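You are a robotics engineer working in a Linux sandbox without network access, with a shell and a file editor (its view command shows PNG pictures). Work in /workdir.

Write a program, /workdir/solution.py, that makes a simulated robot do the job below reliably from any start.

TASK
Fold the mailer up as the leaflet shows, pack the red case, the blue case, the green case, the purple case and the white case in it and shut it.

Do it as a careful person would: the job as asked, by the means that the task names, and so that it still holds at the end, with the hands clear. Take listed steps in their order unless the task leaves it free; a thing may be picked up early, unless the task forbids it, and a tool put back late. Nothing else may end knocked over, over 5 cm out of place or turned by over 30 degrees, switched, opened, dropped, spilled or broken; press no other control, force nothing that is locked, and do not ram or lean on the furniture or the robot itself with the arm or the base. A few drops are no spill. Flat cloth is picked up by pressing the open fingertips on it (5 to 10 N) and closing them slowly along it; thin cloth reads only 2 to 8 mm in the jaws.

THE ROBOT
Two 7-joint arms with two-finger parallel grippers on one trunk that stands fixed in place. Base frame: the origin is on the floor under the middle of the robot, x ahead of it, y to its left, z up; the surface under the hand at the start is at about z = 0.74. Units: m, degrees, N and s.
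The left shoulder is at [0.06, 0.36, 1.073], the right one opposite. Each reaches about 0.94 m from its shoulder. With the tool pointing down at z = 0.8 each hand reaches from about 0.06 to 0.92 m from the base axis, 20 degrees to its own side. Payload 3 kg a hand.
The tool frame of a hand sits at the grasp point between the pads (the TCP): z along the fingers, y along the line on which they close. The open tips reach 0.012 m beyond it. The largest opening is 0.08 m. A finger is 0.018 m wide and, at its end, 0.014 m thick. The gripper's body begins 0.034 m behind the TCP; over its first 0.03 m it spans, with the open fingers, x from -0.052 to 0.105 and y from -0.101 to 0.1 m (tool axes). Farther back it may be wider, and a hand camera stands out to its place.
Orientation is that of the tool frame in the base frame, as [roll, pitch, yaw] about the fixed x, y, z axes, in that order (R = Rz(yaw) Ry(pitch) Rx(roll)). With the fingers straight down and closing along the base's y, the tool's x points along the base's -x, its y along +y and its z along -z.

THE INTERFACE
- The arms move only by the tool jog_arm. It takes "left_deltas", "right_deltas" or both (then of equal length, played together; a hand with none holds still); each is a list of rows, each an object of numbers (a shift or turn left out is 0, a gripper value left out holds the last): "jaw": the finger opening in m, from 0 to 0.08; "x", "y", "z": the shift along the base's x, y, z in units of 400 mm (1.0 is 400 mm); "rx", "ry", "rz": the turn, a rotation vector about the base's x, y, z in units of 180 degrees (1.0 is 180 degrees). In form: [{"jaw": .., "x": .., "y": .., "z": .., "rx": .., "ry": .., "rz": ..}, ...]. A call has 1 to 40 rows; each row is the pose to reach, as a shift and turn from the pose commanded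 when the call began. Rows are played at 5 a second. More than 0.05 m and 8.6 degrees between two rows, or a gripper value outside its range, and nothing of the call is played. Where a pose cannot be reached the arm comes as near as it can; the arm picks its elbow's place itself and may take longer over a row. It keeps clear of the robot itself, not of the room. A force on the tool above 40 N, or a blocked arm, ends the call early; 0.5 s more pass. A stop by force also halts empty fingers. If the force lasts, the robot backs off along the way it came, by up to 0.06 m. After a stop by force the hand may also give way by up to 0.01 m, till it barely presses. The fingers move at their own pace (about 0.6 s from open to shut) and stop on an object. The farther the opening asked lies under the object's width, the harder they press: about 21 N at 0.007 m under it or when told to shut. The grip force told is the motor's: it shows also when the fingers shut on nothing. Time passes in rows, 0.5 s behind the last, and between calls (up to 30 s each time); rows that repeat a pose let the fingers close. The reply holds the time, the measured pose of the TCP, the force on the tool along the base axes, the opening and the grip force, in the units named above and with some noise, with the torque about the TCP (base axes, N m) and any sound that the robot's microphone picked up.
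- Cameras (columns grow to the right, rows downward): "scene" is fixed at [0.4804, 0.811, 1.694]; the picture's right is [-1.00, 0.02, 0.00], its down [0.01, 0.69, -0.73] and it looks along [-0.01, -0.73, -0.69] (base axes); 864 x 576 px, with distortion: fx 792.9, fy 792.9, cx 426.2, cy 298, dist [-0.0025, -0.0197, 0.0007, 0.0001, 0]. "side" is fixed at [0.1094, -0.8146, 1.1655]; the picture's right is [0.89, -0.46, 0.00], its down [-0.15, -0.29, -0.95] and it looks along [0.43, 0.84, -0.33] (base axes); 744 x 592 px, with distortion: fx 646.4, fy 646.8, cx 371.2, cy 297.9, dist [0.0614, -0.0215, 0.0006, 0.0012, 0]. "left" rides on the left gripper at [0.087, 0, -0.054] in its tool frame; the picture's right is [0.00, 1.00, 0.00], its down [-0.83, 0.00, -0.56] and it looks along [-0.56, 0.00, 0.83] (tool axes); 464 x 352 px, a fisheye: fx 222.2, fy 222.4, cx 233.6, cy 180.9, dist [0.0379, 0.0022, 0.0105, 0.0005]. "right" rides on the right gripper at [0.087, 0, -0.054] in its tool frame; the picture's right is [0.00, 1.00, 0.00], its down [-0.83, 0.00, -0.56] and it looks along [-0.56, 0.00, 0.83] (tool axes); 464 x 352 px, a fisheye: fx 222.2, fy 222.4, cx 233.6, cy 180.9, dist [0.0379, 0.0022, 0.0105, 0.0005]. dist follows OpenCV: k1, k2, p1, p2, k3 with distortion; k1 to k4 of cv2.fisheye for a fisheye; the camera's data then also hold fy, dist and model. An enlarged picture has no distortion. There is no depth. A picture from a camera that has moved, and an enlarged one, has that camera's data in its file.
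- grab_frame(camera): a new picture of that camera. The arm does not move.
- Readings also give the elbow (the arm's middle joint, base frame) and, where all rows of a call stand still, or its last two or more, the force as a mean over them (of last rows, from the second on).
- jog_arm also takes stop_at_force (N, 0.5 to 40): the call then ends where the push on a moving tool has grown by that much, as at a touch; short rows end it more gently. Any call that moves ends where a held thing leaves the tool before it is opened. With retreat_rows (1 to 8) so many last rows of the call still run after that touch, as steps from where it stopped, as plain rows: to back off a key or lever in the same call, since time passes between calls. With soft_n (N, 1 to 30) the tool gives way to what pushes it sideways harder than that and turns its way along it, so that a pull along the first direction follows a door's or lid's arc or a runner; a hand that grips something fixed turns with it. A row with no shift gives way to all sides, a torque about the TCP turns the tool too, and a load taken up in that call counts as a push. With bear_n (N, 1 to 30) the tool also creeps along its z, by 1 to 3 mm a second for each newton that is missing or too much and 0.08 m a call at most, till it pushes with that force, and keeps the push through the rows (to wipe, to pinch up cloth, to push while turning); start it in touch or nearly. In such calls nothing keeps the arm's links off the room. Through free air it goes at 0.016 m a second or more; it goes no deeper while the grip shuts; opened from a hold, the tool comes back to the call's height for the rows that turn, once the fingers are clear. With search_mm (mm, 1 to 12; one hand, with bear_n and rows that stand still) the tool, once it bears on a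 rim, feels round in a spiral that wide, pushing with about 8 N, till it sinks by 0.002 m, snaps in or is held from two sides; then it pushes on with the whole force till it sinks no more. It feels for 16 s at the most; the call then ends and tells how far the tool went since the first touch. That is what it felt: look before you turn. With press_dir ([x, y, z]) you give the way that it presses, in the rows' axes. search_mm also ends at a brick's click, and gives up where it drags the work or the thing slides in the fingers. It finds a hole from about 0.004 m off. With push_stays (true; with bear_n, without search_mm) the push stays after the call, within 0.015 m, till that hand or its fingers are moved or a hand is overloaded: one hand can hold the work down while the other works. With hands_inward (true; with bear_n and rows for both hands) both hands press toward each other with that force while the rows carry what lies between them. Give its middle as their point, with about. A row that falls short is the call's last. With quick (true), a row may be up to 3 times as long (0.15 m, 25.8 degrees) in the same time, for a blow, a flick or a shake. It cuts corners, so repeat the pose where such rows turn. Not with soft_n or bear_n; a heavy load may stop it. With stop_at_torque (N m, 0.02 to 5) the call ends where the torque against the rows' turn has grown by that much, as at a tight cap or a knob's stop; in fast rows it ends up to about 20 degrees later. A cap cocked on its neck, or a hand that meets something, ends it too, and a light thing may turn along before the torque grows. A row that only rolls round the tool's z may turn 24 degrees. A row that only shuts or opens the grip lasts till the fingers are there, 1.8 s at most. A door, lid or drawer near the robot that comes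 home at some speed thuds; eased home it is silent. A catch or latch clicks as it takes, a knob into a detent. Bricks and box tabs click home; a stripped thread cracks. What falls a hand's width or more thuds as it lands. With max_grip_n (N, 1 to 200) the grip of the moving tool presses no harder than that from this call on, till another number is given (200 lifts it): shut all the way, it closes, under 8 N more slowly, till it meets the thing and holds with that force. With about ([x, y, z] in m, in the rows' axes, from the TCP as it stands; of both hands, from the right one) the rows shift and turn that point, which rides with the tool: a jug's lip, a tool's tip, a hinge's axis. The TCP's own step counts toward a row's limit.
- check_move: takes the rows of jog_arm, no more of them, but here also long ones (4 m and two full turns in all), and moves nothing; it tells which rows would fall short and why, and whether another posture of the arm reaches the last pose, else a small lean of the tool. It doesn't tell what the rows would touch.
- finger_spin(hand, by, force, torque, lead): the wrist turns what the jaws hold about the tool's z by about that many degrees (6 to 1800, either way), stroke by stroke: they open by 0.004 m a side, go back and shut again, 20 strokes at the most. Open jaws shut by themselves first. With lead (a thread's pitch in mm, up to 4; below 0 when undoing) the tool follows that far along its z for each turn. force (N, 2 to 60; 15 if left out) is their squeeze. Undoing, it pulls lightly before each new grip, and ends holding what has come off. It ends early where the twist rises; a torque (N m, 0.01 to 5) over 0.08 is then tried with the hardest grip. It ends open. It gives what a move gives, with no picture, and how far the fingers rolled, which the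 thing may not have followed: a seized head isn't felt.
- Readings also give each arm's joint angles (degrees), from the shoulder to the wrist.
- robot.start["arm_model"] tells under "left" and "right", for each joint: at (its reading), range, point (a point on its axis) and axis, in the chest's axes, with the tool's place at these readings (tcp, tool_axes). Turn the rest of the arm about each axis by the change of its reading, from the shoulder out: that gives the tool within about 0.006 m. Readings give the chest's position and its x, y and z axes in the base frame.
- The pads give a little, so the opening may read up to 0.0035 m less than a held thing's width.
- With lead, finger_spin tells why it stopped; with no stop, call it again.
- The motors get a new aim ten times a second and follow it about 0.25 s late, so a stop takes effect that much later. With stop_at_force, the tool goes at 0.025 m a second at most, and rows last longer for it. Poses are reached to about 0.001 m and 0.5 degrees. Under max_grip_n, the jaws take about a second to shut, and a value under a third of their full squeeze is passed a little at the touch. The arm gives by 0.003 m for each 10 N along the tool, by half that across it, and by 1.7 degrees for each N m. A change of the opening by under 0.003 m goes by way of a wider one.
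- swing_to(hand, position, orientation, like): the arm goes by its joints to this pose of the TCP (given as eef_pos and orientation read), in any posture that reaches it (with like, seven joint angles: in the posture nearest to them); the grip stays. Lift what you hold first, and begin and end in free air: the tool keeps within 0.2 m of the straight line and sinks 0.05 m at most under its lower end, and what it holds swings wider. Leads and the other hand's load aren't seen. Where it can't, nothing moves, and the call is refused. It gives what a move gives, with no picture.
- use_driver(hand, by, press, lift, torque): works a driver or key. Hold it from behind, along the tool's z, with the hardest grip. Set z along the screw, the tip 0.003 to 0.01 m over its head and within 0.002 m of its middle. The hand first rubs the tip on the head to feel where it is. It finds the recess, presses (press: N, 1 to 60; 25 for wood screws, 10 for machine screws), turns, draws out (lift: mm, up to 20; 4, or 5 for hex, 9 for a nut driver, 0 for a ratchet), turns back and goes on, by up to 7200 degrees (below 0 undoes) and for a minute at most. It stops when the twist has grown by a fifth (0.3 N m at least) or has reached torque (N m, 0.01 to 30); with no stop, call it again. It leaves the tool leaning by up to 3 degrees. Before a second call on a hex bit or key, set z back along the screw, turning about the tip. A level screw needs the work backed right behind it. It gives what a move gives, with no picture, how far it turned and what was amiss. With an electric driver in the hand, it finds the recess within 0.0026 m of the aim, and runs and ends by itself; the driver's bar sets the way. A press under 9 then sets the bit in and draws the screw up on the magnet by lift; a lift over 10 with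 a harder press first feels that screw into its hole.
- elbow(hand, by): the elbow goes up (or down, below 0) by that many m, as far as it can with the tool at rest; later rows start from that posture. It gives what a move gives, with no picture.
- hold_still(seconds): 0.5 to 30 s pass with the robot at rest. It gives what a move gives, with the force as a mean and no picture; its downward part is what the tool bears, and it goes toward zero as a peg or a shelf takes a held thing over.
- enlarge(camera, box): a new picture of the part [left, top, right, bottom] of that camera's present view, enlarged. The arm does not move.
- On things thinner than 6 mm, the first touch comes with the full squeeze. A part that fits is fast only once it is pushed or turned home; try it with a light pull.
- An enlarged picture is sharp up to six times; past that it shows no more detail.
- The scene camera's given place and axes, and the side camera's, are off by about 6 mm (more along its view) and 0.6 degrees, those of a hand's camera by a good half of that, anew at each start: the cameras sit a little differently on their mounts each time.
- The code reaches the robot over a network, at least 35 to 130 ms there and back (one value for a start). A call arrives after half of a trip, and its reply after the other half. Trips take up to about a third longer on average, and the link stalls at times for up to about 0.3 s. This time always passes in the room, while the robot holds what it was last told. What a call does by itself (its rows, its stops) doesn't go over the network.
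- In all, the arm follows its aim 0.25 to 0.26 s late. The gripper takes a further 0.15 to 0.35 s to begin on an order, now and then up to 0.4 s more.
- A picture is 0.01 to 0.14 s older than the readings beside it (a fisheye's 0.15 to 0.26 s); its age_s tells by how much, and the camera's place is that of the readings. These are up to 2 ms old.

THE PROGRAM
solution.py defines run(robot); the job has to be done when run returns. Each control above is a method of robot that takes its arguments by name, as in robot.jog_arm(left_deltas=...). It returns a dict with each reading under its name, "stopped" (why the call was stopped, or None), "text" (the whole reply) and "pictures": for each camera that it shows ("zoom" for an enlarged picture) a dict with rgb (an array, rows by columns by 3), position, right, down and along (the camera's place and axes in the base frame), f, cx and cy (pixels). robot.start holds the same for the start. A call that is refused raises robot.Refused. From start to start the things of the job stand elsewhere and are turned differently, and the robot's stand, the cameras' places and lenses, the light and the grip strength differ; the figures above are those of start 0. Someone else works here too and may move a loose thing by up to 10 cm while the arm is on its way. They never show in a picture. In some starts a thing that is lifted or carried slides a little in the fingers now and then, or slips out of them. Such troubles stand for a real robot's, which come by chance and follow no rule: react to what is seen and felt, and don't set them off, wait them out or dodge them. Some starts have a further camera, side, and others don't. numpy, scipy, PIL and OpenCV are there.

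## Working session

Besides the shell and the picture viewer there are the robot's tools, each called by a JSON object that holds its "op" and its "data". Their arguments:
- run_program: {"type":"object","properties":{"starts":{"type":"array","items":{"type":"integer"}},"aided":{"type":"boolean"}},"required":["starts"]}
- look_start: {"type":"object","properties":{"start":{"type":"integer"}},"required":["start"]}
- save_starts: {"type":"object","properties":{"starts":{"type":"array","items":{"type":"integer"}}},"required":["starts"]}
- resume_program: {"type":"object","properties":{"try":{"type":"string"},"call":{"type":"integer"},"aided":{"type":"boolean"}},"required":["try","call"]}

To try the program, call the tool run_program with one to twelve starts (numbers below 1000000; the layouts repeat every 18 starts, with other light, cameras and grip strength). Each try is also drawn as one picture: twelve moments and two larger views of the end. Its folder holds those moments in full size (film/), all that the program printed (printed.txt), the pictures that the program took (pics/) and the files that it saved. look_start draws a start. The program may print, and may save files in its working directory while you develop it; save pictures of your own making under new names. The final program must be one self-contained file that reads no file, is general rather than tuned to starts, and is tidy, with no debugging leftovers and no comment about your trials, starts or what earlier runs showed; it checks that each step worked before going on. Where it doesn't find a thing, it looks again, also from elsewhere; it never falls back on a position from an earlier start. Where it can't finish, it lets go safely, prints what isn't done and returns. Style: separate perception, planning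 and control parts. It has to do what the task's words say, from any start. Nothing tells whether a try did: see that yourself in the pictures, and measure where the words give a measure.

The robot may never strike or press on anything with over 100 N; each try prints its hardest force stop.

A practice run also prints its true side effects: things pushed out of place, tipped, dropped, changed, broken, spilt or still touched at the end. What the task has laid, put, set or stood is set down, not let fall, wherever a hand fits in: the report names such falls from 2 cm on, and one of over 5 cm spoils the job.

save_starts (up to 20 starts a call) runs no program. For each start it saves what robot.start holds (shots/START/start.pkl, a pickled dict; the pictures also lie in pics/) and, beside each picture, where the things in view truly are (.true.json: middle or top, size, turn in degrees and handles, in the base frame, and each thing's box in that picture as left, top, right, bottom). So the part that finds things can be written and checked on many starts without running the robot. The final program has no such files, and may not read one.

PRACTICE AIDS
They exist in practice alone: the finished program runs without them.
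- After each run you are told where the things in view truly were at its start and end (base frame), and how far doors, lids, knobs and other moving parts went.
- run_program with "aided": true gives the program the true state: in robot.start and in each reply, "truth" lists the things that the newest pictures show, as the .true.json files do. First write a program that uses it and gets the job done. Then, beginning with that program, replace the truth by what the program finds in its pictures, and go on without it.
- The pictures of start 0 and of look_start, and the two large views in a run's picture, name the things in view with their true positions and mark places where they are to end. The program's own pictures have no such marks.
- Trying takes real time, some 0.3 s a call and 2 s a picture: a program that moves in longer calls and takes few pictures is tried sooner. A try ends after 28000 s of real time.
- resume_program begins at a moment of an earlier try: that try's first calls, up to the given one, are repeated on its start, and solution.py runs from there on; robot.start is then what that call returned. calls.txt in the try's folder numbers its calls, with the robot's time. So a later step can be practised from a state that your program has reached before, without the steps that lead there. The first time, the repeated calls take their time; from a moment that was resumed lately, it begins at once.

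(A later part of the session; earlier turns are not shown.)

```bash
cd /workdir; ls; ls src dev | head -100; wc -l src/*; diff -r src dev/src_v2
```

```text
dev
lg
log.txt
mk
pics
runs
shots
show
solution.py
src
src_073
start0
v
x
dev:
blk.py
blk2.py
blk3.py
blk4.py
blk5.py
blk6.py
debug.py
dr.py
drift.py
e1.py
e10.py
e11.py
e12.py
e13.py
e14.py
e15.py
e16.py
e17.py
e18.py
e19.py
e2.py
e20.py
e21.py
e22.py
e23.py
e24.py
e25.py
e26.py
e27.py
e28.py
e29.py
e3.py
e30.py
e31.py
e32.py
e33.py
e34.py
e35.py
e36.py
e37.py
e38.py
e39.py
e4.py
e40.py
e41.py
e42.py
e43.py
e44.py
e45.py
e46.py
e47.py
e48.py
e49.py
e5.py
e50.py
e51.py
e6.py
e7.py
e8.py
e9.py
ed.py
final_v1.py
final_v2.py
g1.py
g2.py
jw.py
lay.py
lib.py
load.py
mont.py
o0.txt
o1.txt
rect.py
room.py
src_092
src_v1
src_v2
steps.py
t1.py
t10.py
t2.py
t3.py
t4.py
t5.py
t6.py
t7.py
t8.py
t9.py
vw.py
wh.py
wt.py
x_drop.py
x_jam.py
x_latch.py
x_look.py
x_probe.py
x_probe2.py
x_reach.py
x_roll.py
   174 src/a_geom.py
   509 src/b_see.py
   462 src/c_plan.py
   591 src/d_ctrl.py
   438 src/e_job.py
  2174 total
diff -r src/b_see.py dev/src_v2/b_see.py
247c247
<                   for top, inner in ((0, 0), (25, 0), (50, 0), (70, 0), (57, 25), (55, 45), (48, 65), (82, 97))]
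---
>                   for top, inner in ((0, 0), (25, 0), (50, 0), (70, 0), (55, 45), (82, 97))]
diff -r src/c_plan.py dev/src_v2/c_plan.py
9d8
< JAW_STEP = 3.2                  # the least change of the opening that the jaws make directly
diff -r src/d_ctrl.py dev/src_v2/d_ctrl.py
96,98c96,97
<             changes = zip(('x', 'y', 'z', 'rx', 'ry', 'rz'), (*(pose.at - aim.at) / 400, *turn))
<             rows.append({key: float(change) for key, change in changes if abs(change) > 1e-9} or {'x': 0.0})
<             if pose.jaw is not None and abs(pose.jaw - jaw) > JAW_STEP:
---
>             rows.append(dict(zip(('x', 'y', 'z', 'rx', 'ry', 'rz'), map(float, (*(pose.at - aim.at) / 400, *turn)))))
>             if pose.jaw is not None and abs(pose.jaw - jaw) > 3.2:
246,251d244
<     def go_then_grip(self, pose):
<         """Keeps a slow move apart from the closing, since card that gives way between closing fingers cuts a move short."""
<         self.go(*[pose.opened(None)] * 3, step=2, max_grip_n=200)
<         if abs(pose.jaw - self.arms.jaws[self.name]) > JAW_STEP:
<             self.grip(pose.jaw)
< 
388c381
<     """Slides down astride the front wall, which turns the inner wall down to the floor; eases off where it catches on the way."""
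---
>     """Slides down astride the front wall, which turns the inner wall down; eases off where that catches."""
391c384
<             hand.go_then_grip(astride_front(z, np.interp(z, (28, 33), (0, 8)), creased))
---
>             hand.go(*[astride_front(z, np.interp(z, (28, 33), (0, 8)), creased)] * 3, step=2, max_grip_n=200)
394c387
<         if z < 10:
---
>         else:
403c396
<         hand.go_then_grip(near_pad((LEAD_X, -57.5, hand.aim.at[2] - TIP), 0, jaw))
---
>         hand.go(*[near_pad((LEAD_X, -57.5, 5), 0, jaw)] * 3)
460c453
<         if pose.jaw < jaw - JAW_STEP or angle == top:
---
>         if pose.jaw < jaw - 3.2 or angle == top:
diff -r src/e_job.py dev/src_v2/e_job.py
225d224
<             helper.hold_down(13)
231c230
<         self.attempt(action, folds, lambda: self.fold('front wall') > 80, 7)
---
>         self.attempt(action, folds, lambda: self.fold('front wall') > 80, 5)
```

```bash
cd /workdir; cat src/d_ctrl.py
```

```text
# ======================================================================================================================
# Control
# ======================================================================================================================

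class Hitch(Exception):
    """A move did not go as planned."""


@dataclass
class Pin:
    """A hand that holds the mailer down."""
    hand: str
    force: float
    frame: Frame            # of the mailer
    offset: np.ndarray      # from the hand to that frame
    renewals: int = 1


class Arms:
    """The robot's arms and hand cameras, in the table frame."""

    def __init__(self, robot):
        self.robot, self.readings = robot, robot.start
        self.aims = {hand: self.measured(hand) for hand in SHOULDER}
        self.mounts = {hand: np.zeros(6) for hand in SHOULDER}
        self.jaws = {hand: self.opening(hand) for hand in SHOULDER}     # as last ordered
        self.greys = {}
        self.clicks = 0
        self.pin = None

    def measured(self, hand):
        axes = Rotation.from_euler('xyz', self.readings[f'{hand}_orientation'], degrees=True).as_matrix()
        return Pose(np.array(self.readings[f'{hand}_eef_pos']) * 1000 - TABLE_Z * UP, axes)

    def force(self, hand):
        return np.array(self.readings.get(f'{hand}_mean force', self.readings[f'{hand}_wrist_force']))

    def opening(self, hand):
        return self.readings[f'{hand}_opening'] * 1000

    def wait(self, seconds):
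        self.readings = self.robot.hold_still(seconds=seconds)

    def view(self, hand):
        picture = self.robot.grab_frame(camera=hand)['pictures'][hand]
        view = View(hand, picture, self.opening(hand), self.mounts[hand], self.greys.get(hand))
        self.greys[hand] = view.grey
        return view

    def swing_elbow(self, hand, swivel, rise=0.0):
        """In free air, swings an elbow outward to this angle of the upper arm's joint, with the wrist the usual way round."""
        turn, pitch, before, elbow, forearm, wrist, flange = self.readings[f'{hand}_joint angles']
        twist = 0.6 * (ELBOW_UP - swivel)
        like = [turn + before - swivel, max(pitch, 0.4 * swivel), swivel, elbow, twist, abs(wrist), flange + 0.7 * (forearm - twist)]
        position = list(self.readings[f'{hand}_eef_pos'] + UP * rise / 1000)
        with suppress(self.robot.Refused):
            self.readings = self.robot.swing_to(hand=hand, position=position, orientation=self.readings[f'{hand}_orientation'], like=like)
        self.aims[hand] = self.measured(hand)

    def twisted(self, hand):
        joints = self.readings[f'{hand}_joint angles']
        return abs(joints[2] - ELBOW_UP) > 35 or abs(joints[4]) > 90

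    def raise_elbows(self):
        for hand in SHOULDER:
            if self.twisted(hand) and self.aims[hand].at[2] > TRAVEL_HEIGHT - 30:
                self.swing_elbow(hand, ELBOW_UP)

    def hold_down(self, pin):
        self.pin = pin
        self.move({pin.hand: [self.aims[pin.hand]] * 9}, bear_n=pin.force, push_stays=True, press_dir=[0, 0, -1])

    def _follow_pin(self, moved):
        """The mailer goes with the hand that holds it down, which yields a little."""
        if self.pin and self.pin.hand in moved:
            self.pin = None
        elif self.pin:
            self.pin.frame.origin[:2] = self.measured(self.pin.hand).at[:2] + self.pin.offset

    def _renew_pin(self, stopped):
        """Holds the mailer down again if a jolt made that hand let go."""
        pin = self.pin
        if not (pin and pin.renewals and f'({pin.hand} hand)' in stopped):
            return False
        self.aims[pin.hand] = self.measured(pin.hand)
        self.hold_down(replace(pin, renewals=pin.renewals - 1))
        return True

    def _deltas(self, hand, poses):
        """Rows for jog_arm. Small changes of the opening are left out, since the jaws would open wide for them."""
        aim, jaw, rows = self.aims[hand], self.jaws[hand], []
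        for pose in poses:
            turn = Rotation.from_matrix(pose.axes @ aim.axes.T).as_rotvec() / np.pi
            changes = zip(('x', 'y', 'z', 'rx', 'ry', 'rz'), (*(pose.at - aim.at) / 400, *turn))
            rows.append({key: float(change) for key, change in changes if abs(change) > 1e-9} or {'x': 0.0})
            if pose.jaw is not None and abs(pose.jaw - jaw) > JAW_STEP:
                jaw = float(np.clip(pose.jaw, 0, 80))
                rows[-1]['jaw'] = jaw / 1000
        return rows

    def _note_jaw(self, hand, played, stopped):
        """Keeps track of the ordered opening; a stop by force halts empty fingers where they are."""
        self.jaws[hand] = [self.jaws[hand], *(row['jaw'] * 1000 for row in played if 'jaw' in row)][-1]
        if stopped and self.readings[f'{hand}_grasp_force'] < 12:
            self.jaws[hand] = self.opening(hand)

    def _note_aim(self, hand, poses, reply, touched_in, options):
        """Keeps track of the commanded pose, from which the next rows count."""
        measured = self.measured(hand)
        if touched_in:
            before, after = [self.aims[hand], *poses][touched_in - 1:touched_in + 1]
            way = (after.at - before.at) / (np.linalg.norm(after.at - before.at) + 1e-9)
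            self.aims[hand] = Pose(after.at + way * (way @ (measured.at - after.at)), after.axes)
        elif reply['stopped'] or 'out of reach' in reply['text']:
            self.aims[hand] = measured
        elif 'bear_n' in options:
            self.aims[hand] = poses[-1].at_height(measured.at[2] - 0.3 * self.force(hand)[2]).opened(None)
        else:
            self.aims[hand] = poses[-1].opened(None)

    def settle(self, hand, gain):
        """In free air, moves the noted aim part of the way to the measured pose, or all the way if that is far off."""
        aim, measured = self.aims[hand], self.measured(hand)
        self.aims[hand], = interpolate(hand, aim, measured, [1 if np.linalg.norm(aim.at - measured.at) > 5 else gain])

    def move(self, paths, step=40.0, turn=8.0, carrying=False, exact=True, **options):
        """Takes the hands along their paths. Tells whether a touch that was asked for ended the move.

        A move that need not be exact cuts across what lies a little out of reach, and ends quietly where the arm cannot follow."""
        rows, patience = rows_along(self.aims, paths, step, turn), 15
        while all(rows.values()):
            deltas = {f'{hand}_deltas': self._deltas(hand, poses[:40]) for hand, poses in rows.items()}
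            try:
                self.readings = reply = self.robot.jog_arm(**deltas, **options)
            except self.robot.Refused as refusal:
                raise Hitch(f'a move was refused: {refusal}') from refusal
            text = reply['text']
            self.clicks += ''.join(re.findall(r'heard:.*', text)).count('click')
            stop = re.search(r'(?:stopped in|as the arm can:) row (\d+)', text)
            played = int(stop[1]) if stop else 40
            touched, lost = 'as much as was asked' in text, 'held thing left' in text
            for hand, poses in rows.items():
                self._note_jaw(hand, deltas[f'{hand}_deltas'][:played], reply['stopped'] and not lost)
                self._note_aim(hand, poses[:40], reply, touched and min(played, len(poses)), options)
            self._follow_pin(() if 'bear_n' in options else paths)
            if touched:
                return True
            if reply['stopped'] and (carrying or not lost) and not self._renew_pin(reply['stopped']):
                raise Hitch(reply['stopped'])
            for distance, angle in re.findall(r'short by ([\d.]+) m and ([\d.]+)', text):
                patience -= 1
                if not patience or float(angle) > 3 or float(distance) > (0.005 if exact or 'stretched' not in text else 0.05):
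                    if exact:
                        raise Hitch('a pose was out of reach')
                    return False
            rows = rows_along(self.aims, {hand: poses[played:] for hand, poses in rows.items()}, step, turn)
        return False

    def way_for(self, hand, poses):
        """Where the other hand has to go, if it is idle, to let this one pass through the poses."""
        other = other_hand(hand)
        idle, side = self.aims[other], np.sign(SHOULDER[other][1])
        points = np.concatenate([np.linspace(a.at, b.at, 6) for a, b in zip([self.aims[hand], *poses], poses)])
        gap = 245 + 60 * max(abs(pose.axes[1, 1]) for pose in (*poses, idle))
        ahead = points[:, 0] - idle.at[0]
        needed = (side * points[:, 1] + np.sqrt(np.clip(gap ** 2 - 0.3 * ahead ** 2, 0, None))).max()
        if idle.at[2] < 75 or side * idle.at[1] > needed - 10:
            return {}
        return {other: Pose(vec(min(idle.at[0], 720), side * needed, 200), tool(90 * side))}

    def arrived(self, hand, goal):
        return np.linalg.norm(self.measured(hand).at - goal.at) < 12 and angle_between(self.measured(hand), goal) < 5

    def travel(self, goals):
        """Takes the empty hands to poses in free air. An arm that falls short in an awkward posture is straightened out."""
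        if len(goals) == 1:
            (hand, goal), = goals.items()
            goals = {**self.way_for(hand, [goal]), **goals}
        self._cross(goals)
        if stuck := [hand for hand, goal in goals.items()
                     if not self.arrived(hand, goal) and self.twisted(hand) and self.aims[hand].at[2] > 70]:
            for hand in stuck:
                self.swing_elbow(hand, ELBOW_UP, max(0, TRAVEL_HEIGHT - self.aims[hand].at[2]))
            self._cross(goals)
        if any(goal.jaw is not None and abs(self.opening(hand) - goal.jaw) > 5 for hand, goal in goals.items()):
            self.wait(1)
        for hand, goal in goals.items():
            if not self.arrived(hand, goal):
                raise Hitch('a pose was out of reach')
            self.settle(hand, 0.25)

    def _cross(self, goals):
        """Up, across and down; one hand after the other where they might meet."""
        starts = {hand: self.aims[hand] for hand in goals}
        rises = {hand: max(0, TRAVEL_HEIGHT - start.at[2]) for hand, start in starts.items()}
        turns = [list(goals)]
        if len(goals) == 2:
            left, right = (np.linspace(starts[hand].at[:2], goals[hand].at[:2], 10) for hand in ('left', 'right'))
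            gaps = np.linalg.norm(left - right, axis=1)
            if gaps[0] < 250:
                rises = dict.fromkeys(goals, max(rises.values()))
            if gaps.min() < min(240, gaps[0] - 20, gaps[-1] - 20):
                left_first = np.linalg.norm(left[-1] - right[0]) > np.linalg.norm(right[-1] - left[0])
                turns = [[hand] for hand in sorted(goals, reverse=not left_first)]
        for hands in turns:
            self.move({hand: [starts[hand].shifted(z=rises[hand]), goals[hand].at_height(max(goals[hand].at[2], TRAVEL_HEIGHT)),
                              goals[hand], goals[hand]] for hand in hands}, exact=False, max_grip_n=200)


class Hand:
    """One hand, working in a frame."""

    def __init__(self, arms, name, frame=Frame()):
        self.arms, self.name, self.frame = arms, name, frame

    @property
    def aim(self):
        return self.frame.from_table(self.arms.aims[self.name])

    @property
    def measured(self):
        return self.frame.from_table(self.arms.measured(self.name))

    @property
    def force(self):
        return self.frame.turn.T @ self.arms.force(self.name)

    @property
    def opening(self):
        return self.arms.opening(self.name)

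    def path(self, poses):
        return {self.name: [self.frame.to_table(pose) for pose in poses]}

    def go(self, *poses, **options):
        return self.arms.move(self.path(poses), **options)

    def travel(self, pose):
        self.arms.travel({self.name: self.frame.to_table(pose)})

    def grip(self, jaw, **options):
        self.go(*[self.aim.opened(jaw)] * 3, **options)

    def go_then_grip(self, pose):
        """Keeps a slow move apart from the closing, since card that gives way between closing fingers cuts a move short."""
        self.go(*[pose.opened(None)] * 3, step=2, max_grip_n=200)
        if abs(pose.jaw - self.arms.jaws[self.name]) > JAW_STEP:
            self.grip(pose.jaw)

    def offset(self, pose):
        """The aim that gets the hand to a pose against a springy load, going by how far the arm gave way so far."""
        return pose.shifted(*np.clip(self.aim.at - self.measured.at, -5, 5))

    def steer(self, *poses):
        self.go(*map(self.offset, poses))

    def descend(self, pose):
        """Comes down to a pose, feeling for anything in the way."""
        if self.go(pose, step=5, stop_at_force=5):
            raise Hitch('something was in the way of the fingers')
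        if np.linalg.norm(self.force) < 2:
            self.arms.settle(self.name, 0.4)

    def lower(self, pose):
        self.travel(pose.at_height(max(pose.at[2] + 20, 58)))
        self.descend(pose)

    def feel_for(self, pose):
        """From just above, finds a surface that should stop the hand at this pose."""
        if not self.go(pose.shifted(z=-5), step=0.8, stop_at_force=2):
            raise Hitch('the fingers found nothing to stand on')

    def touch(self, pose):
        self.lower(pose.shifted(z=4.5))
        self.feel_for(pose)

    def hold_down(self, force):
        """Presses on the mailer till the hand is moved again."""
        self.arms.hold_down(Pin(self.name, force, self.frame, self.frame.origin[:2] - self.arms.measured(self.name).at[:2]))

    def pin(self, pose, force):
        self.travel(pose.at_height(TRAVEL_HEIGHT))
        self.arms.swing_elbow(self.name, ELBOW_OUT)
        self.touch(pose)
        self.hold_down(force)

    def pin_card(self, y, force, jaw=56):
        """The hand leans outward, away from the working one."""
        self.pin(fingertip((-72, y, CARD), tool(180, 8), (FINGER_WIDTH / 2, 0), jaw), force)


def pry_up(hand, hinge, y, length):
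    """Presses on the free edge of a flat panel and lifts it by friction. Returns how far off its place the edge was."""
    hand.touch(blade((hinge + length + 5, y, 0.2)))
    pressing, advance = hand.aim.shifted(z=0.3), 8
    for _ in range(6):
        pressing = pressing.shifted(x=-advance)
        hand.go(*[pressing] * 3, step=1.2)
        if hand.force[0] > 11:
            break
        advance = min((13 - hand.force[0]) / 2.5, 4)
    else:
        raise Hitch('the finger did not meet the edge of the card')
    preload = hand.measured.at[0] - pressing.at[0]
    offset = hand.measured.at[0] - FINGER_WIDTH / 2 - hinge - length
    arc = [(length - preload * (1 - angle / 125)) * heading(angle) for angle in (*range(1, 10), *np.arange(10, 51, 2.5))]
    hand.go(*[pressing.shifted(x=out + preload - length, z=up) for out, up in arc])
    hand.go(blade((hinge + length + 5 + offset, y, arc[-1][1] - 4)), step=8)
    return offset


def fold_panel(hand, hinge, y, length, angle, top, dwell):
    """Folds a panel that now stands at `angle` inward to `top` and holds it there, since the card springs back."""
    def holding(fold, gap):
        out, up = folding_tip(fold, length)
        return blade((hinge + out + gap, y, up))

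    if angle < 14:
        hinge += pry_up(hand, hinge, y, length)
        hand.go(holding(15, 4.5).shifted(z=5), holding(15, 4.5).shifted(z=0.5), step=5)
    else:
        hand.lower(holding(15, 8).shifted(z=2))
    hand.go(*[holding(fold, -1.5) for fold in (*range(20, 101, 5), 100, 100)])
    if hand.force[0] < 1.2:
        hand.go(holding(60, 10))
        raise Hitch('the finger slipped over the edge of the card')
    hand.go(*[holding(fold, -1.5) for fold in steps(100, top, 5)])
    hand.arms.wait(dwell)
    hand.go(*[holding(fold, 2) for fold in steps(top, 70, 10)], holding(70, 8).shifted(z=25))


def fold_ear(hand, end):
    beside = ear_push(0, end).shifted(x=17)
    hand.lower(beside.shifted(y=-55 * end))
    hand.go(beside, step=12)
    hand.go(*[ear_push(angle, end) for angle in np.linspace(0, 158, 22)])
    hand.arms.wait(4)
    hand.go(*[ear_push(angle, end) for angle in steps(158, 70, 16)], ear_push(70, end).shifted(z=50))


def right_side(hand):
    """Pushes a side, which gives way when its ears are folded, upright again."""
    hand.lower(blade((116, 0, 26)))
    hand.go(blade((94, 0, 26)), step=2, stop_at_force=3)
    hand.go(blade((108, 0, 26)), blade((108, 0, 50)))


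def slide_mailer(arms, mailer, slide):
    hand = Hand(arms, slide.hand, Frame(mailer.pose))
    hand.lower(slide.grip.opened(26))
    hand.grip(0, max_grip_n=15)
    try:
        if hand.opening < 0.8:
            raise Hitch('the fingers missed the side wall')
        arms.move({slide.hand: [Frame(pose).to_table(slide.grip) for pose in slide.poses]}, carrying=True)
    finally:
        hand.grip(26)


def raise_creased_front(hand, wall):
    """Stands up a front whose inner wall is already bent, and comes astride it."""
    hand.lower(front_wall_push(wall).shifted(y=-12))
    hand.go(*[front_wall_push(fold) for fold in steps(wall, 86, 2)])
    hand.go(*[front_wall_push(86, jaw) for jaw in (*range(72, 23, -8), 20, 20, 20)])
    hand.go(*[astride_front(34, roll, True) for roll in (35, 30, 25, 20, 15)])


def raise_front(hand, wall, top, inner):
    """Stands the overhanging front up from these folds and brings it over the ears, with a finger on either side of the wall."""
    start = front_push(wall, top, inner)
    hand.lower(start.shifted(y=-12))
    if wall < 10:
        if not hand.go(start.shifted(y=6), step=0.8, stop_at_force=2):
            raise Hitch('the finger did not meet the front edge')
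        shift, wall = hand.measured.at[1] - start.at[1] - 0.5, 36
        hand.go(*[front_push(fold, top + min(fold, 7), inner + min(fold, 5), np.interp(fold, (0, 6, 36), (4, 7, 0))).shifted(y=shift)
                  for fold in (*np.arange(0, 6, 0.8), *range(6, wall + 1, 2))])
    hand.go(*[front_push(fold, top + 8, inner + 5) for fold in steps(wall, 88, 3)])
    hand.arms.wait(5)
    for folds in np.array_split(steps(top + 8, 86, 3), 4):
        hand.go(*[front_push(90, fold, inner + 6) for fold in folds])
    hand.go(*[astride_front(37, 17)] * 3, step=3)


def press_inner_wall(hand, creased):
    """Slides down astride the front wall, which turns the inner wall down to the floor; eases off where it catches on the way."""
    for _ in range(5):
        for z in 32, 28, 24, 20, 14, 8, 5:
            hand.go_then_grip(astride_front(z, np.interp(z, (28, 33), (0, 8)), creased))
            if hand.force[2] > 14:
                break
        if z < 10:
            return
        hand.go(*[astride_front(37, 17, creased)] * 3, step=3)
    raise Hitch('the inner wall would not go down')


def squeeze_front(hand, creased):
    """Brings the inner wall up against the front wall; its tabs scrape over the floor."""
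    for jaw in (14,) if creased else (26, 22, 18, 14):
        hand.go_then_grip(near_pad((LEAD_X, -57.5, hand.aim.at[2] - TIP), 0, jaw))
    for pull, lift in (0, 0), (2, 0), (0, 1), (4, 1), (0, 0), (6, 2):
        hand.go(*[Pose(vec(LEAD_X, -52.5 - pull, 17.5 + lift), tool(0), 0)] * 6, step=2)
        if hand.opening < 11:
            break
    if not 7 < hand.opening < 14:
        raise Hitch('the inner wall did not come up against the front wall')


def latch_front(hand, latched):
    """Eases the grip and slides down the squeezed walls till their tabs click into the floor."""
    wall = Pose(vec(LEAD_X, -52.5, 17.5), tool(0))
    for grip, z in (14, 15), (14, 13), (11, 12), (11, 11), (8, 10), (8, 9), (6, 9), (14, 7):
        hand.go(*[wall.at_height(z)] * 3, step=1, max_grip_n=grip)
        if latched() or hand.force[2] > 26:
            break
    hand.go(wall, step=3)
    hand.grip(24, max_grip_n=200)
    hand.go(*[Pose(vec(LEAD_X, -28, 22), tool(0), 80)] * 3, step=8)


def press_tabs(hand):
    """Presses on the top of the standing front wall, over each of its tabs."""
    for x in 53, -53:
        top = fingertip((x, -53, WALL_HEIGHT), tool(0), (0, 0), 0)
        hand.lower(top.shifted(z=7))
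        hand.go(top.shifted(z=-6), step=0.8, stop_at_force=12)
        hand.go(top.shifted(z=20))


def hold_front_wall(hand, tilt):
    """Takes the mailer by its front wall and tips it forward, which lifts the lid's end off the table."""
    wall = Pose(vec(-55, -53, 27), tool(180))
    hand.lower(wall.opened(30))
    hand.grip(0, max_grip_n=200)
    if not 6 < hand.opening < 13:
        hand.grip(30)
        raise Hitch('the fingers missed the front wall')
    tip_mailer(hand, tilt)


def tip_mailer(hand, tilt):
    foot = vec(-55, -58, 0)
    hand.go(Pose(foot + rot('x', tilt) @ (0, 5, 27), rot('x', tilt) @ tool(180)), turn=1.5)


def crease_flap(hand):
    """Pinches the flap up against a finger that stands on the lid."""
    preload, top = vec(-11.4, 0), 111
    hand.lower(flap_pinch((FLAP_LENGTH + 7, -8), 0, -14))
    hand.go(flap_pinch((FLAP_LENGTH + 7, -8), 0, -10))
    hand.go(*[flap_pinch((FLAP_LENGTH, -8), 12, -10)] * 5, max_grip_n=15)
    hand.go(*[flap_pinch(preload + (FLAP_LENGTH - k, 9.5 * k - 8), None, 10 * k - 10) for k in steps(0, 1, 0.2)])
    hand.go(*[flap_pinch(preload + (FLAP_LENGTH - 1, 1.5), None, 8, 1.2)] * 2, step=2)
    path, jaw = [], 100
    for angle in range(21, top + 1, 3):
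        pose = flap_pinch(preload + flap_tip(angle), np.interp(angle, (20, 45, 80), (6, 4, 1.5)), 8, 1.2)
        if pose.jaw < jaw - JAW_STEP or angle == top:
            jaw = pose.jaw
        path.append(pose.opened(jaw))
    hand.go(*path)
    hand.arms.wait(2)
    clear = preload + (0.9 * FLAP_LENGTH, 0.6 * FLAP_LENGTH)
    hand.go(*[flap_pinch(preload + flap_tip(90), 0, 8, 1.2)] * 2, *[flap_pinch(clear, 0, 8, 1.2)] * 2)
    hand.go(flap_pinch(clear, None, -2), flap_pinch(clear, None, -60), step=15)


def raise_back_wall(lead, helper):
    """Lifts the lid by its nose till the back wall's fold is set; the helper holds the tipped mailer."""
    lead.lower(far_pad((LEAD_X, 212, 3), -10, 80))
    lead.go(far_pad((LEAD_X, 199, 3), -10, 80), *map(nose_lift, (4, 6, 8, 11, 14)), step=15)
    tip_mailer(helper, 0)
    lead.go(*map(nose_lift, (*steps(14, 66, 4), *steps(66, 20, 6))), far_pad((LEAD_X, 205, 130), 0, 80))


def stop_front(hand, setback):
    """Pushes the mailer back by the front wall. It is pressed against these fingers from now on, which keeps it square."""
    hand.lower(front_stop(-12))
    hand.go(*[front_stop(2 + setback)] * 3, step=3)
    hand.frame.origin += hand.frame.turn @ (0, hand.measured.at[1] - front_stop(0).at[1], 0)


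def swing_lid_over(hand, wall, lid):
    """Stands the back wall up from these folds and brings the lid down till its flap hangs over the front wall."""
    hand.lower(lid_swing(wall - 5, lid).shifted(y=12))
    bent = min(lid + 12, 85 - TUCK_GAPE)
    hand.go(lid_swing(wall - 5, lid), lid_swing(wall, lid), lid_swing(wall + 3, lid + 5),
            *[lid_swing(angle, bent) for angle in steps(wall + 4, 90, 3)])
    hand.go(*map(lid_press, steps(90 - bent, TUCK_GAPE, 3)), lid_press(TUCK_GAPE))


def tuck_flap(back, front):
    """One hand bends the flap under while the other lowers the lid. Tells whether the flap went in behind the front wall.

    The fingers slide up the flap all the time, which wedges the lid under the other hand so that the mailer cannot back away."""
    back.steer(*[lid_press(TUCK_GAPE)] * 3)
    front.go(front.aim.shifted(y=-20), *[flap_push(TUCK_GAPE, 45, 24).shifted(y=-15)] * 2, step=15)
    front.arms.settle(front.name, 0.5)
    front.go(*[flap_push(TUCK_GAPE, flap, np.interp(flap, (65, 110), (24, 19))) for flap in (*steps(45, 110, 4), 110)])
    for gape, flap, distance in (21, 114, 18), (18, 112, 16), (15, 110, 14), (12, 104, 12), (9, 96, 8):
        goals = {back: lid_press(gape), front: flap_push(gape, flap, distance)}
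        back.arms.move({name: path for hand, goal in goals.items() for name, path in hand.path([hand.offset(goal)] * 4).items()})
        if back.force[2] > 18:
            return False
    return True


def press_home(hand):
    """Presses down a lid whose flap is in, and gives its fold time to set."""
    for gape in 6, 2, -2:
        hand.steer(*[lid_press(gape)] * 4)
        if hand.force[2] > 22:
            break
    hand.arms.wait(5)


def shut_lid(back, front, wall, lid, setback):
    """The hand leaves along the lid's arc, so that a lid that springs open does not shove the mailer."""
    stop_front(front, setback)
    swing_lid_over(back, wall, lid)
    try:
        tucked = tuck_flap(back, front)
    finally:
        front.go(front.aim.shifted(y=-10, z=2), from_front((-85, 45), 45), step=15)
    if tucked:
        press_home(back)
    back.go(*map(lid_press, steps(10, 80, 7)), lid_swing(50, 35).shifted(y=15), exact=False)
    if not tucked:
        raise Hitch('the flap would not go in')


def press_lid(hand):
    """Presses home a lid that has come up a little."""
    home = Pose(vec(20, -32, 38 + TIP), tool(0), 0)
    hand.lower(home.shifted(z=45))
    hand.go(home, step=2, stop_at_force=8)


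def lower_case(hand, pose):
    """Lowers a held case, which should stand at this pose of the hand, till it bears on something."""
    if not hand.go(pose.shifted(z=5), step=5, stop_at_force=3):
        hand.go(pose.shifted(z=-6), step=1, stop_at_force=2)


def drag_case(hand, top, shift):
    """Presses the shut fingertips on a case and slides it along."""
    hand.lower(top.shifted(z=8))
    if not hand.go(top.shifted(z=-6), step=0.8, stop_at_force=1.5):
        raise Hitch('the fingers did not meet the case')
    start = hand.aim
    hand.go(*[start] * 3, start.shifted(*shift), step=2.5, bear_n=3, press_dir=[0, 0, -1])
    hand.go(hand.aim.shifted(z=30), step=10)


def release_case(hand):
    hand.grip(hand.opening + 8)
    hand.go(hand.aim.shifted(z=20), *[hand.aim.at_height(85)] * 2, step=20)


def move_case(hand, start, way, goal):
    """Takes a case from one pose of the hand to another, low over the table. If that fails, it is put back."""
    def holding():
        return -2.5 < hand.opening - CASE_HEIGHT < 1.2 or -3.5 < hand.opening - CASE_WIDTH < 1.7

    jaw = hand.opening
    if hand.go(start.shifted(z=22), start, step=5, stop_at_force=5):
        raise Hitch('something was in the way of the fingers')
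    hand.grip(0, max_grip_n=200)
    if not holding():
        hand.grip(jaw)
        raise Hitch('the fingers did not close on the case alone')
    try:
        hand.go(start.shifted(z=LIFT), step=15, carrying=True, exact=False)
        hand.go(*way, *[goal.shifted(z=LIFT)] * 2, step=25, carrying=True, exact=False)
        if not holding():
            raise Hitch('the case slipped out of the fingers')
        if not hand.arms.arrived(hand.name, goal.shifted(z=LIFT)):
            raise Hitch('a pose was out of reach')
        lower_case(hand, goal)
        if hand.aim.at[2] > goal.at[2] + 12:
            raise Hitch('something was in the way of the case')
    except Hitch:
        if holding():
            with suppress(Hitch):
                hand.go(hand.aim.at_height(goal.at[2] + LIFT), *way[::-1], start.shifted(z=LIFT), step=25, exact=False)
            lower_case(hand, hand.aim.at_height(start.at[2]))
        raise
    finally:
        release_case(hand)
```

```bash
cd /workdir; cat src/e_job.py
```

```text
# ======================================================================================================================
# The job
# ======================================================================================================================

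class Unfinished(Exception):
    """The job cannot be taken further."""


class Job:
    def __init__(self, robot):
        self.arms = Arms(robot)
        self.mailer = self.table = self.station = None
        self.cases = {}
        self.packed = {}        # places in the mailer frame
        self.failed_grips = []

    def stages(self):
        return [('finding the mailer and the cases', self.survey),
                ('folding up the sides', self.fold_sides),
                ('bringing the mailer to the edge of the table', self.go_to_station),
                ('folding in the ears', self.fold_ears),
                ('folding and latching the front wall', self.fold_front),
                ('folding the wings', self.fold_wings),
                ('folding the flap and the back wall', self.fold_back),
                ('packing the cases', self.pack),
                ('shutting the lid', self.shut),
                ('taking the hands clear', self.withdraw)]

    # ---- Looking ----

    def views(self, middle, spread, height, inward=False, lean=0.0):
        """Pictures from both hands, held on either side of a place."""
        with suppress(Hitch):
            self.arms.travel({hand: Pose(vec(middle[0], middle[1] + side * spread, height), tool(90 * side if inward else 180, lean), 80)
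                              for hand, side in (('left', 1), ('right', -1))})
        views = [self.arms.view(hand) for hand in SHOULDER]
        self.arms.raise_elbows()
        return views

    def wide_views(self, x=580):
        return self.views((x, 0), 150, 330, lean=-12)

    def near_views(self, focus=PIVOT):
        return self.views(placed(focus, self.mailer.pose), 130, TRAVEL_HEIGHT, inward=True)

    def low_views(self):
        return self.views(placed(PIVOT, self.mailer.pose) - (60, 0), 130, 150)

    def close_view(self, place):
        hand = min(SHOULDER, key=lambda hand: stretch(hand, place))
        with suppress(Hitch):
            self.arms.travel({hand: Pose(vec(*place, TRAVEL_HEIGHT), tool(180), 80)})
        return self.arms.view(hand)

    def survey(self):
        for x in 580, 480, 680:
            views = self.wide_views(x)
            fit = fit_mailer(views, search_mailer(views, Mailer(vec(600, 0, 0)), range(-180, 180, 6)))
            self.mailer = fit.mailer
            if fit.matched > 0.3:
                views += self.low_views() + self.near_views()
                fit = fit_mailer(views, self.mailer, calibrate=True)
                self.mailer, self.arms.mounts = fit.mailer, fit.mounts
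                self.cases = find_cases(views, CASES, *WORKSPACE)
                self.table = map_table(views, self.mailer, self.cases.values())
                if fit.matched > 0.75 and self.table:
                    break
        else:
            raise Unfinished('the mailer or the edge of the table was not found')
        for name in CASES:
            if name not in self.cases:
                self.search_case(name)
        self.station = choose_station(self.table, self.mailer)

    def look(self, *unsure):
        """Measures where the mailer and the loose cases are now, and the folds that have just been worked on."""
        views = []
        focus = vec(0, np.clip(PANELS[unsure[0]].hinge[1], -40, 100)) if {'front wall', 'flap'} & set(unsure) else PIVOT
        for vantage, turn in (partial(self.near_views, focus), 30), (self.low_views, 30), (self.wide_views, 180):
            views += vantage()
            fit = refit_mailer(views, self.mailer, unsure, turn)
            if fit.matched > 0.6:
                self.mailer = fit.mailer
                self.track_cases(views)
                return
        raise Unfinished('the mailer could not be made out')

    def track_cases(self, views):
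        """Follows the upright cases from where they were. A packed one counts as such till it is seen outside."""
        for name, case in self.cases.items() if self.gape() > 60 else ():
            place = placed(self.packed[name], self.mailer.pose) if name in self.packed else case.pose[:2]
            seen = not case.tumbled and self.find_case(views, name, place, 110)
            if seen and self.packed.pop(name, None) is not None and self.mailer.holds(seen.pose):
                self.packed[name] = self.mailer.local(seen.pose)

    def find_case(self, views, name, place, reach):
        """Notes where a case is, if it shows within reach of a place."""
        case = find_cases(views, [name], place, reach).get(name)
        if case and self.mailer.holds(case.pose):
            case = find_cases(views, [name], case.pose[:2], 15, CASE_HEIGHT + CARD).get(name, case)
        if case:
            self.cases[name] = case
        return case

    def find_fallen(self, name, place):
        """Notes how a case lies that may have tumbled near a place. It counts as upright only if its ring shows on top."""
        middle = np.clip(place[:2], (430, -200), (720, 200))
        views = self.views(middle, 130, TRAVEL_HEIGHT, inward=True) + self.views(middle - (40, 0), 130, TRAVEL_HEIGHT)
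        case = fit_block(views, self.mailer, name, self.table.places_near(place[:2], 130))
        if case and not (case.lies_flat() and self.find_case(views, name, case.pose[:2], 10)):
            self.cases[name] = case
        return case

    def search_case(self, name):
        """Looks all over the table for a case that is not where it was thought to be, then closely at what resembles it."""
        middle, views = placed(PIVOT, self.mailer.pose), []
        for vantage in [self.near_views, self.wide_views] + [partial(self.views, (x, middle[1]), 210, 200) for x in (700, 560, 430)]:
            views += vantage()
            if self.find_case(views[-2:], name, *WORKSPACE):
                return
        for place in likely_places(views, [name], *WORKSPACE)[name]:
            if self.find_case([self.close_view(place)], name, place, 60):
                return
        if not (name in self.cases and self.find_fallen(name, self.cases[name].pose)):
            raise Unfinished(f'the {name} case was not found')

    # ---- Trying ----

    def hands(self, side=None):
        """The hand on a side of the mailer and the other one, in a frame in which that side is +x."""
        side = side or lead_side(self.station)
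        frame = Frame(self.mailer.pose, side)
        return [Hand(self.arms, hand_at(self.mailer.pose, s), frame) for s in (side, -side)]

    def make_way(self, hand, poses):
        if goals := self.arms.way_for(hand, poses):
            self.arms.move({other: [self.arms.aims[other].at_height(200), goal] for other, goal in goals.items()})

    def let_go(self):
        """Opens fingers that hold card, and lifts the working hand off while the mailer is still held down."""
        for name in SHOULDER:
            hand = Hand(self.arms, name)
            with suppress(Hitch):
                if self.arms.readings[f'{name}_grasp_force'] > 5 and hand.opening > 0.8:
                    hand.grip(hand.opening + 18)
                if self.arms.pin and self.arms.pin.hand != name:
                    hand.go(hand.aim.at_height(max(hand.aim.at[2], 110)), step=15)

    def attempt(self, action, expected, done, tries=4):
        """Repeats an action, which should leave the folds as expected, till a look shows that it is done."""
        for _ in range(tries):
            if done():
                return
            self.make_room()
            try:
                action()
            except Hitch as hitch:
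                print(f'Looking again: {hitch}')
            self.let_go()
            self.mailer = self.mailer.moved(folds=expected)
            self.look(*expected)
        if not done():
            raise Unfinished(f'it did not work in {tries} tries')

    def fold(self, name):
        return self.mailer.folds.get(name, 0)

    # ---- Folding ----

    def fold_sides(self):
        for side in 1, -1:
            name = f'side{side:+}'

            def action():
                lead, helper = self.hands(side)
                helper.pin_card(0, 28)
                fold_panel(lead, 96.5, 0, 37.5, self.fold(name), 160, 12)

            self.attempt(action, {name: 93, f'front ear{side:+}': -36, f'back ear{side:+}': -36}, lambda: self.fold(name) > 76, 6)

    def fold_ears(self):
        for side in 1, -1:
            ears = {f'front ear{side:+}': -1, f'back ear{side:+}': 1}

            def action():
                lead, helper = self.hands(side)
                helper.pin_card(0, 24, 44)
                for name, end in ears.items():
                    if self.fold(name) < 83:
                        fold_ear(lead, end)
                right_side(lead)

            self.attempt(action, dict.fromkeys(ears, 87), lambda: min(map(self.fold, ears)) >= 83, 6)

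    def at_station(self):
        off = self.mailer.pose - self.station
        return abs(off[:2] @ heading(self.table.edge[2])) < 6 and np.hypot(*off[:2]) < 25 and abs(wrap(off[2])) < 5

    def go_to_station(self):
        def action():
            slide = plan_slide(self.mailer.pose, self.station)
            self.make_way(slide.hand, [Frame(pose).to_table(slide.grip) for pose in [self.mailer.pose, *slide.poses[::-4][::-1]]])
            slide_mailer(self.arms, self.mailer, slide)
            self.mailer = self.mailer.moved(self.station)

        self.attempt(action, {}, self.at_station)

    def fold_front(self):
        side = -lead_side(self.station)         # the nearer arm would be cramped at the table's edge
        folds, clicks = {'front wall': 90, 'wall top': 82, 'inner wall': 97}, self.arms.clicks

        def latched():
            return self.arms.clicks >= clicks + 2

        def action():
            lead, helper = self.hands(side)
            helper.pin_card(85, 23, 80)
            wall, top, inner = map(self.fold, folds)
            if creased := top + inner > 70:
                raise_creased_front(lead, wall)
            else:
                raise_front(lead, wall, top, inner)
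            helper.hold_down(13)
            press_inner_wall(lead, creased)
            squeeze_front(lead, creased)
            helper.go(helper.aim.at_height(70), Pose(vec(-170, 60, TRAVEL_HEIGHT), tool(180)))
            latch_front(lead, latched)

        self.attempt(action, folds, lambda: self.fold('front wall') > 80, 7)
        if not latched():
            with suppress(Hitch):
                press_tabs(self.hands(side)[0])
            self.look(*folds)

    def fold_wings(self):
        for side in 1, -1:
            name = f'wing{side:+}'

            def action():
                lead, helper = self.hands(side)
                helper.pin_card(155, 28, 40)
                fold_panel(lead, 91.8, 155, 30, self.fold(name), 158, 10)

            self.attempt(action, {name: 95}, lambda: self.fold(name) > 80, 6)

    def fold_back(self):
        def flap():
            lead, helper = self.hands()
            hold_front_wall(helper, 4.5)
            crease_flap(lead)
            tip_mailer(helper, 0)

        def back_wall():
            lead, helper = self.hands()
            hold_front_wall(helper, 4.5)
            raise_back_wall(lead, helper)

        self.attempt(flap, {'flap': 65}, lambda: self.fold('flap') > 45)
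        self.attempt(back_wall, {'back wall': 24}, lambda: self.fold('back wall') > 14)

    def gape(self):
        return 180 - self.fold('back wall') - self.fold('lid')

    def shut(self):
        def action():
            lead, helper = self.hands()
            if self.gape() < 18:
                press_lid(lead)
            else:
                shut_lid(lead, helper, self.fold('back wall'), self.fold('lid'), max(0, 80 - self.table.depth(self.mailer.pose[:2])))

        self.attempt(action, {'back wall': 90, 'lid': 90}, lambda: self.gape() < 7, 6)
        if len(self.packed) < len(CASES):
            raise Unfinished('a case came out of the mailer again')

    def withdraw(self):
        with suppress(Hitch):
            self.arms.travel({hand: Pose(vec(500, 300 * side, 300), tool(180), 80) for hand, side in (('left', 1), ('right', -1))})

    # ---- Moving cases ----

    def reserved(self):
        """Distance of each cell of the table from the room that the folding still needs."""
        if self.at_station():
            polygons = [placed(STATION_ROOM, self.mailer.pose)]
        else:
            narrow = self.mailer.moved(folds={'side+1': 90, 'side-1': 90})
            polygons = [placed(STATION_ROOM, self.station)] + plan_slide(self.mailer.pose, self.station).swept(narrow)
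        if min(self.fold('side+1'), self.fold('side-1')) <= 76:
            polygons += [placed(SIDES_ROOM, self.mailer.pose)]
        if self.fold('front wall') < 20:
            polygons += [placed(EARS_ROOM, pose) for pose in (self.mailer.pose, self.station)]
        return clearance(self.table.grid, self.table.grid.mask(polygons))

    def obstacles(self, name):
        return Obstacles(self.table, self.mailer, [case for case in self.cases.values() if case.name != name], self.failed_grips)

    def make_room(self):
        """Moves loose cases out of the way of the folding."""
        for _ in range(12):
            reserved = self.reserved()
            in_the_way = [name for name, case in self.cases.items()
                          if name not in self.packed and self.table.grid.value(reserved, case.outline()).min() < 4]
            if not in_the_way:
                return
            name = min(in_the_way, key=lambda name: choose_grasp(self.cases[name], self.obstacles(name))[1])
            try:
                self.park(name, reserved)
            except Hitch as hitch:
                print(f'Looking again: {hitch}')
                self.look()
        raise Unfinished('the cases could not be moved out of the way')

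    def hover(self, hand, pose, jaw=52):
        self.arms.travel({hand: pose.shifted(z=58).opened(jaw)})

    def free_case(self, name, grasp):
        """Drags a case in the mailer away from what hems it in."""
        case = self.cases[name]
        top = fingertip((*case.pose[:2], case.top()), tool(grasp.azimuth), (0, 0), 0)
        drag_case(Hand(self.arms, grasp.hand), top, choose_drag(case, grasp.hand, self.obstacles(name)))
        self.look()
        self.find_fallen(name, case.pose)

    def approach(self, name):
        """Brings a hand over a case, as its own camera then sees it. Returns the grasp."""
        for _ in range(6):
            case, obstacles = self.cases[name], self.obstacles(name)
            grasp = choose_grasp(case, obstacles)[0]
            if self.mailer.holds(case.pose) and obstacles.jam(case, grasp) > 0.5:
                self.free_case(name, grasp)
                continue
            self.hover(grasp.hand, grasp.pose(case.pose, case.height), grasp.jaw)
            if case.tumbled:
                return grasp
            if hidden := not self.find_case([self.arms.view(grasp.hand)], name, case.pose[:2], 110):
                self.search_case(name)
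            seen = self.cases[name]
            if seen.tumbled:
                raise Hitch(f'the {name} case has tumbled')
            turn = wrap(seen.pose[2] - grasp.azimuth, 90)
            if np.linalg.norm(seen.pose[:2] - case.pose[:2]) < 10 and abs(turn) < 10:
                if hidden:
                    self.hover(grasp.hand, grasp.pose(case.pose, case.height), grasp.jaw)
                return replace(grasp, azimuth=grasp.azimuth + turn)
        raise Hitch(f'the {name} case could not be got at')

    def carry(self, name, hand, start, way, goal):
        """Moves a case with a hand that is over it, and notes where it is afterward."""
        case = self.cases[name]
        self.make_way(hand, [*way, goal])
        try:
            move_case(Hand(self.arms, hand), start, way, goal)
        except Hitch:
            self.failed_grips.append(vec(*case.pose[:2], bearing(start.axes[:, 0])))
            self.find_fallen(name, self.arms.aims[hand].at)
            raise
        self.cases[name] = Case(name, vec(*goal.at[:2], bearing(goal.axes[:, 0])))
        if case.tumbled:
            self.find_fallen(name, goal.at)

    def set_down(self, name, grasp, place, azimuth, through=()):
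        """Takes a case to a place on the table or in the mailer, by way of some others."""
        case = self.cases[name]
        inside, height = self.mailer.holds(place), case.extent()[2]
        way = [grasp.pose(point, height + LIFT) for point in through]
        goal = replace(grasp, azimuth=azimuth, lean=0 if inside else grasp.lean).pose(place, height + CARD * inside)
        self.carry(name, grasp.hand, grasp.pose(case.pose, case.height), way, goal)

    def park(self, name, reserved):
        grasp = self.approach(name)
        parking = choose_parking(self.table, self.cases[name], grasp.hand, self.obstacles(name), reserved)
        if parking is None:
            raise Unfinished(f'there is no room to put the {name} case aside')
        self.set_down(name, grasp, parking[0], grasp.azimuth if grasp.lean else parking[1])

    def right_case(self, name):
        """Takes a tumbled case beside the mailer and rolls it over there, always the same way, till its ring is on top."""
        grasp = self.approach(name)
        case, azimuth = self.cases[name], self.mailer.pose[2] - 90
        hand, place = choose_rolling_place(self.mailer, self.obstacles(name))
        crosswise = case.tipped() and abs(wrap(grasp.azimuth - case.pose[2], 180)) > 45
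        self.set_down(name, grasp, place, azimuth - 90 * crosswise * np.sign(SHOULDER[grasp.hand][1]),
                      way_round_lid(self.mailer, case.pose, grasp.hand))
        for rolls in range(7):
            case = self.cases[name]
            if not case.tumbled or rolls > 4 and case.lies_flat():
                return
            start, goal = plan_roll(hand, case, place, azimuth)
            self.hover(hand, start)
            self.carry(name, hand, start, [], goal)
        raise Hitch(f'the {name} case would not roll over')

    def pack(self):
        """A tumbled case is left till last, when there is room to right it."""
        for _ in range(4 * len(CASES)):
            self.packed = {name: place for name, place in self.packed.items() if not fouls_lid(self.mailer, self.cases[name])}
            self.make_room()
            loose = [name for name in CASES if name not in self.packed]
            if not loose:
                return
            try:
                self.pack_case(min(loose, key=lambda name: self.cases[name].tumbled))
            except Hitch as hitch:
                print(f'Looking again: {hitch}')
                self.look()
        raise Unfinished('the cases could not all be packed')

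    def pack_case(self, name):
        if choose_grasp(self.cases[name], self.obstacles(name))[0].lean > 2:
            self.park(name, self.reserved())
        if self.cases[name].tumbled:
            self.right_case(name)
        grasp = self.approach(name)
        place, pose = self.cases[name].pose, self.mailer.pose
        slot = choose_slot(self.packed.values(), self.mailer.local(place))
        azimuth = pose[2] - 90 if abs(slot[0]) > 20 else pose[2] + 180 * (grasp.hand != hand_at(pose, 1))
        self.set_down(name, grasp, placed(slot, pose), azimuth, way_round_lid(self.mailer, place, grasp.hand))
        self.look()
        if not self.cases[name].merit:
            self.find_fallen(name, self.cases[name].pose)
        if lies_packed(self.mailer, self.cases[name]):
            self.packed[name] = self.mailer.local(self.cases[name].pose)


def run(robot):
    job = Job(robot)
    stages = job.stages()
    for number, (_, stage) in enumerate(stages):
        try:
            stage()
        except (Unfinished, Hitch) as trouble:
            job.let_go()
            print(f'Stopped, since {trouble}. Not done: ' + '; '.join(name for name, _ in stages[number:]) + '.')
            return
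    print('The mailer is folded, packed and shut.')
```

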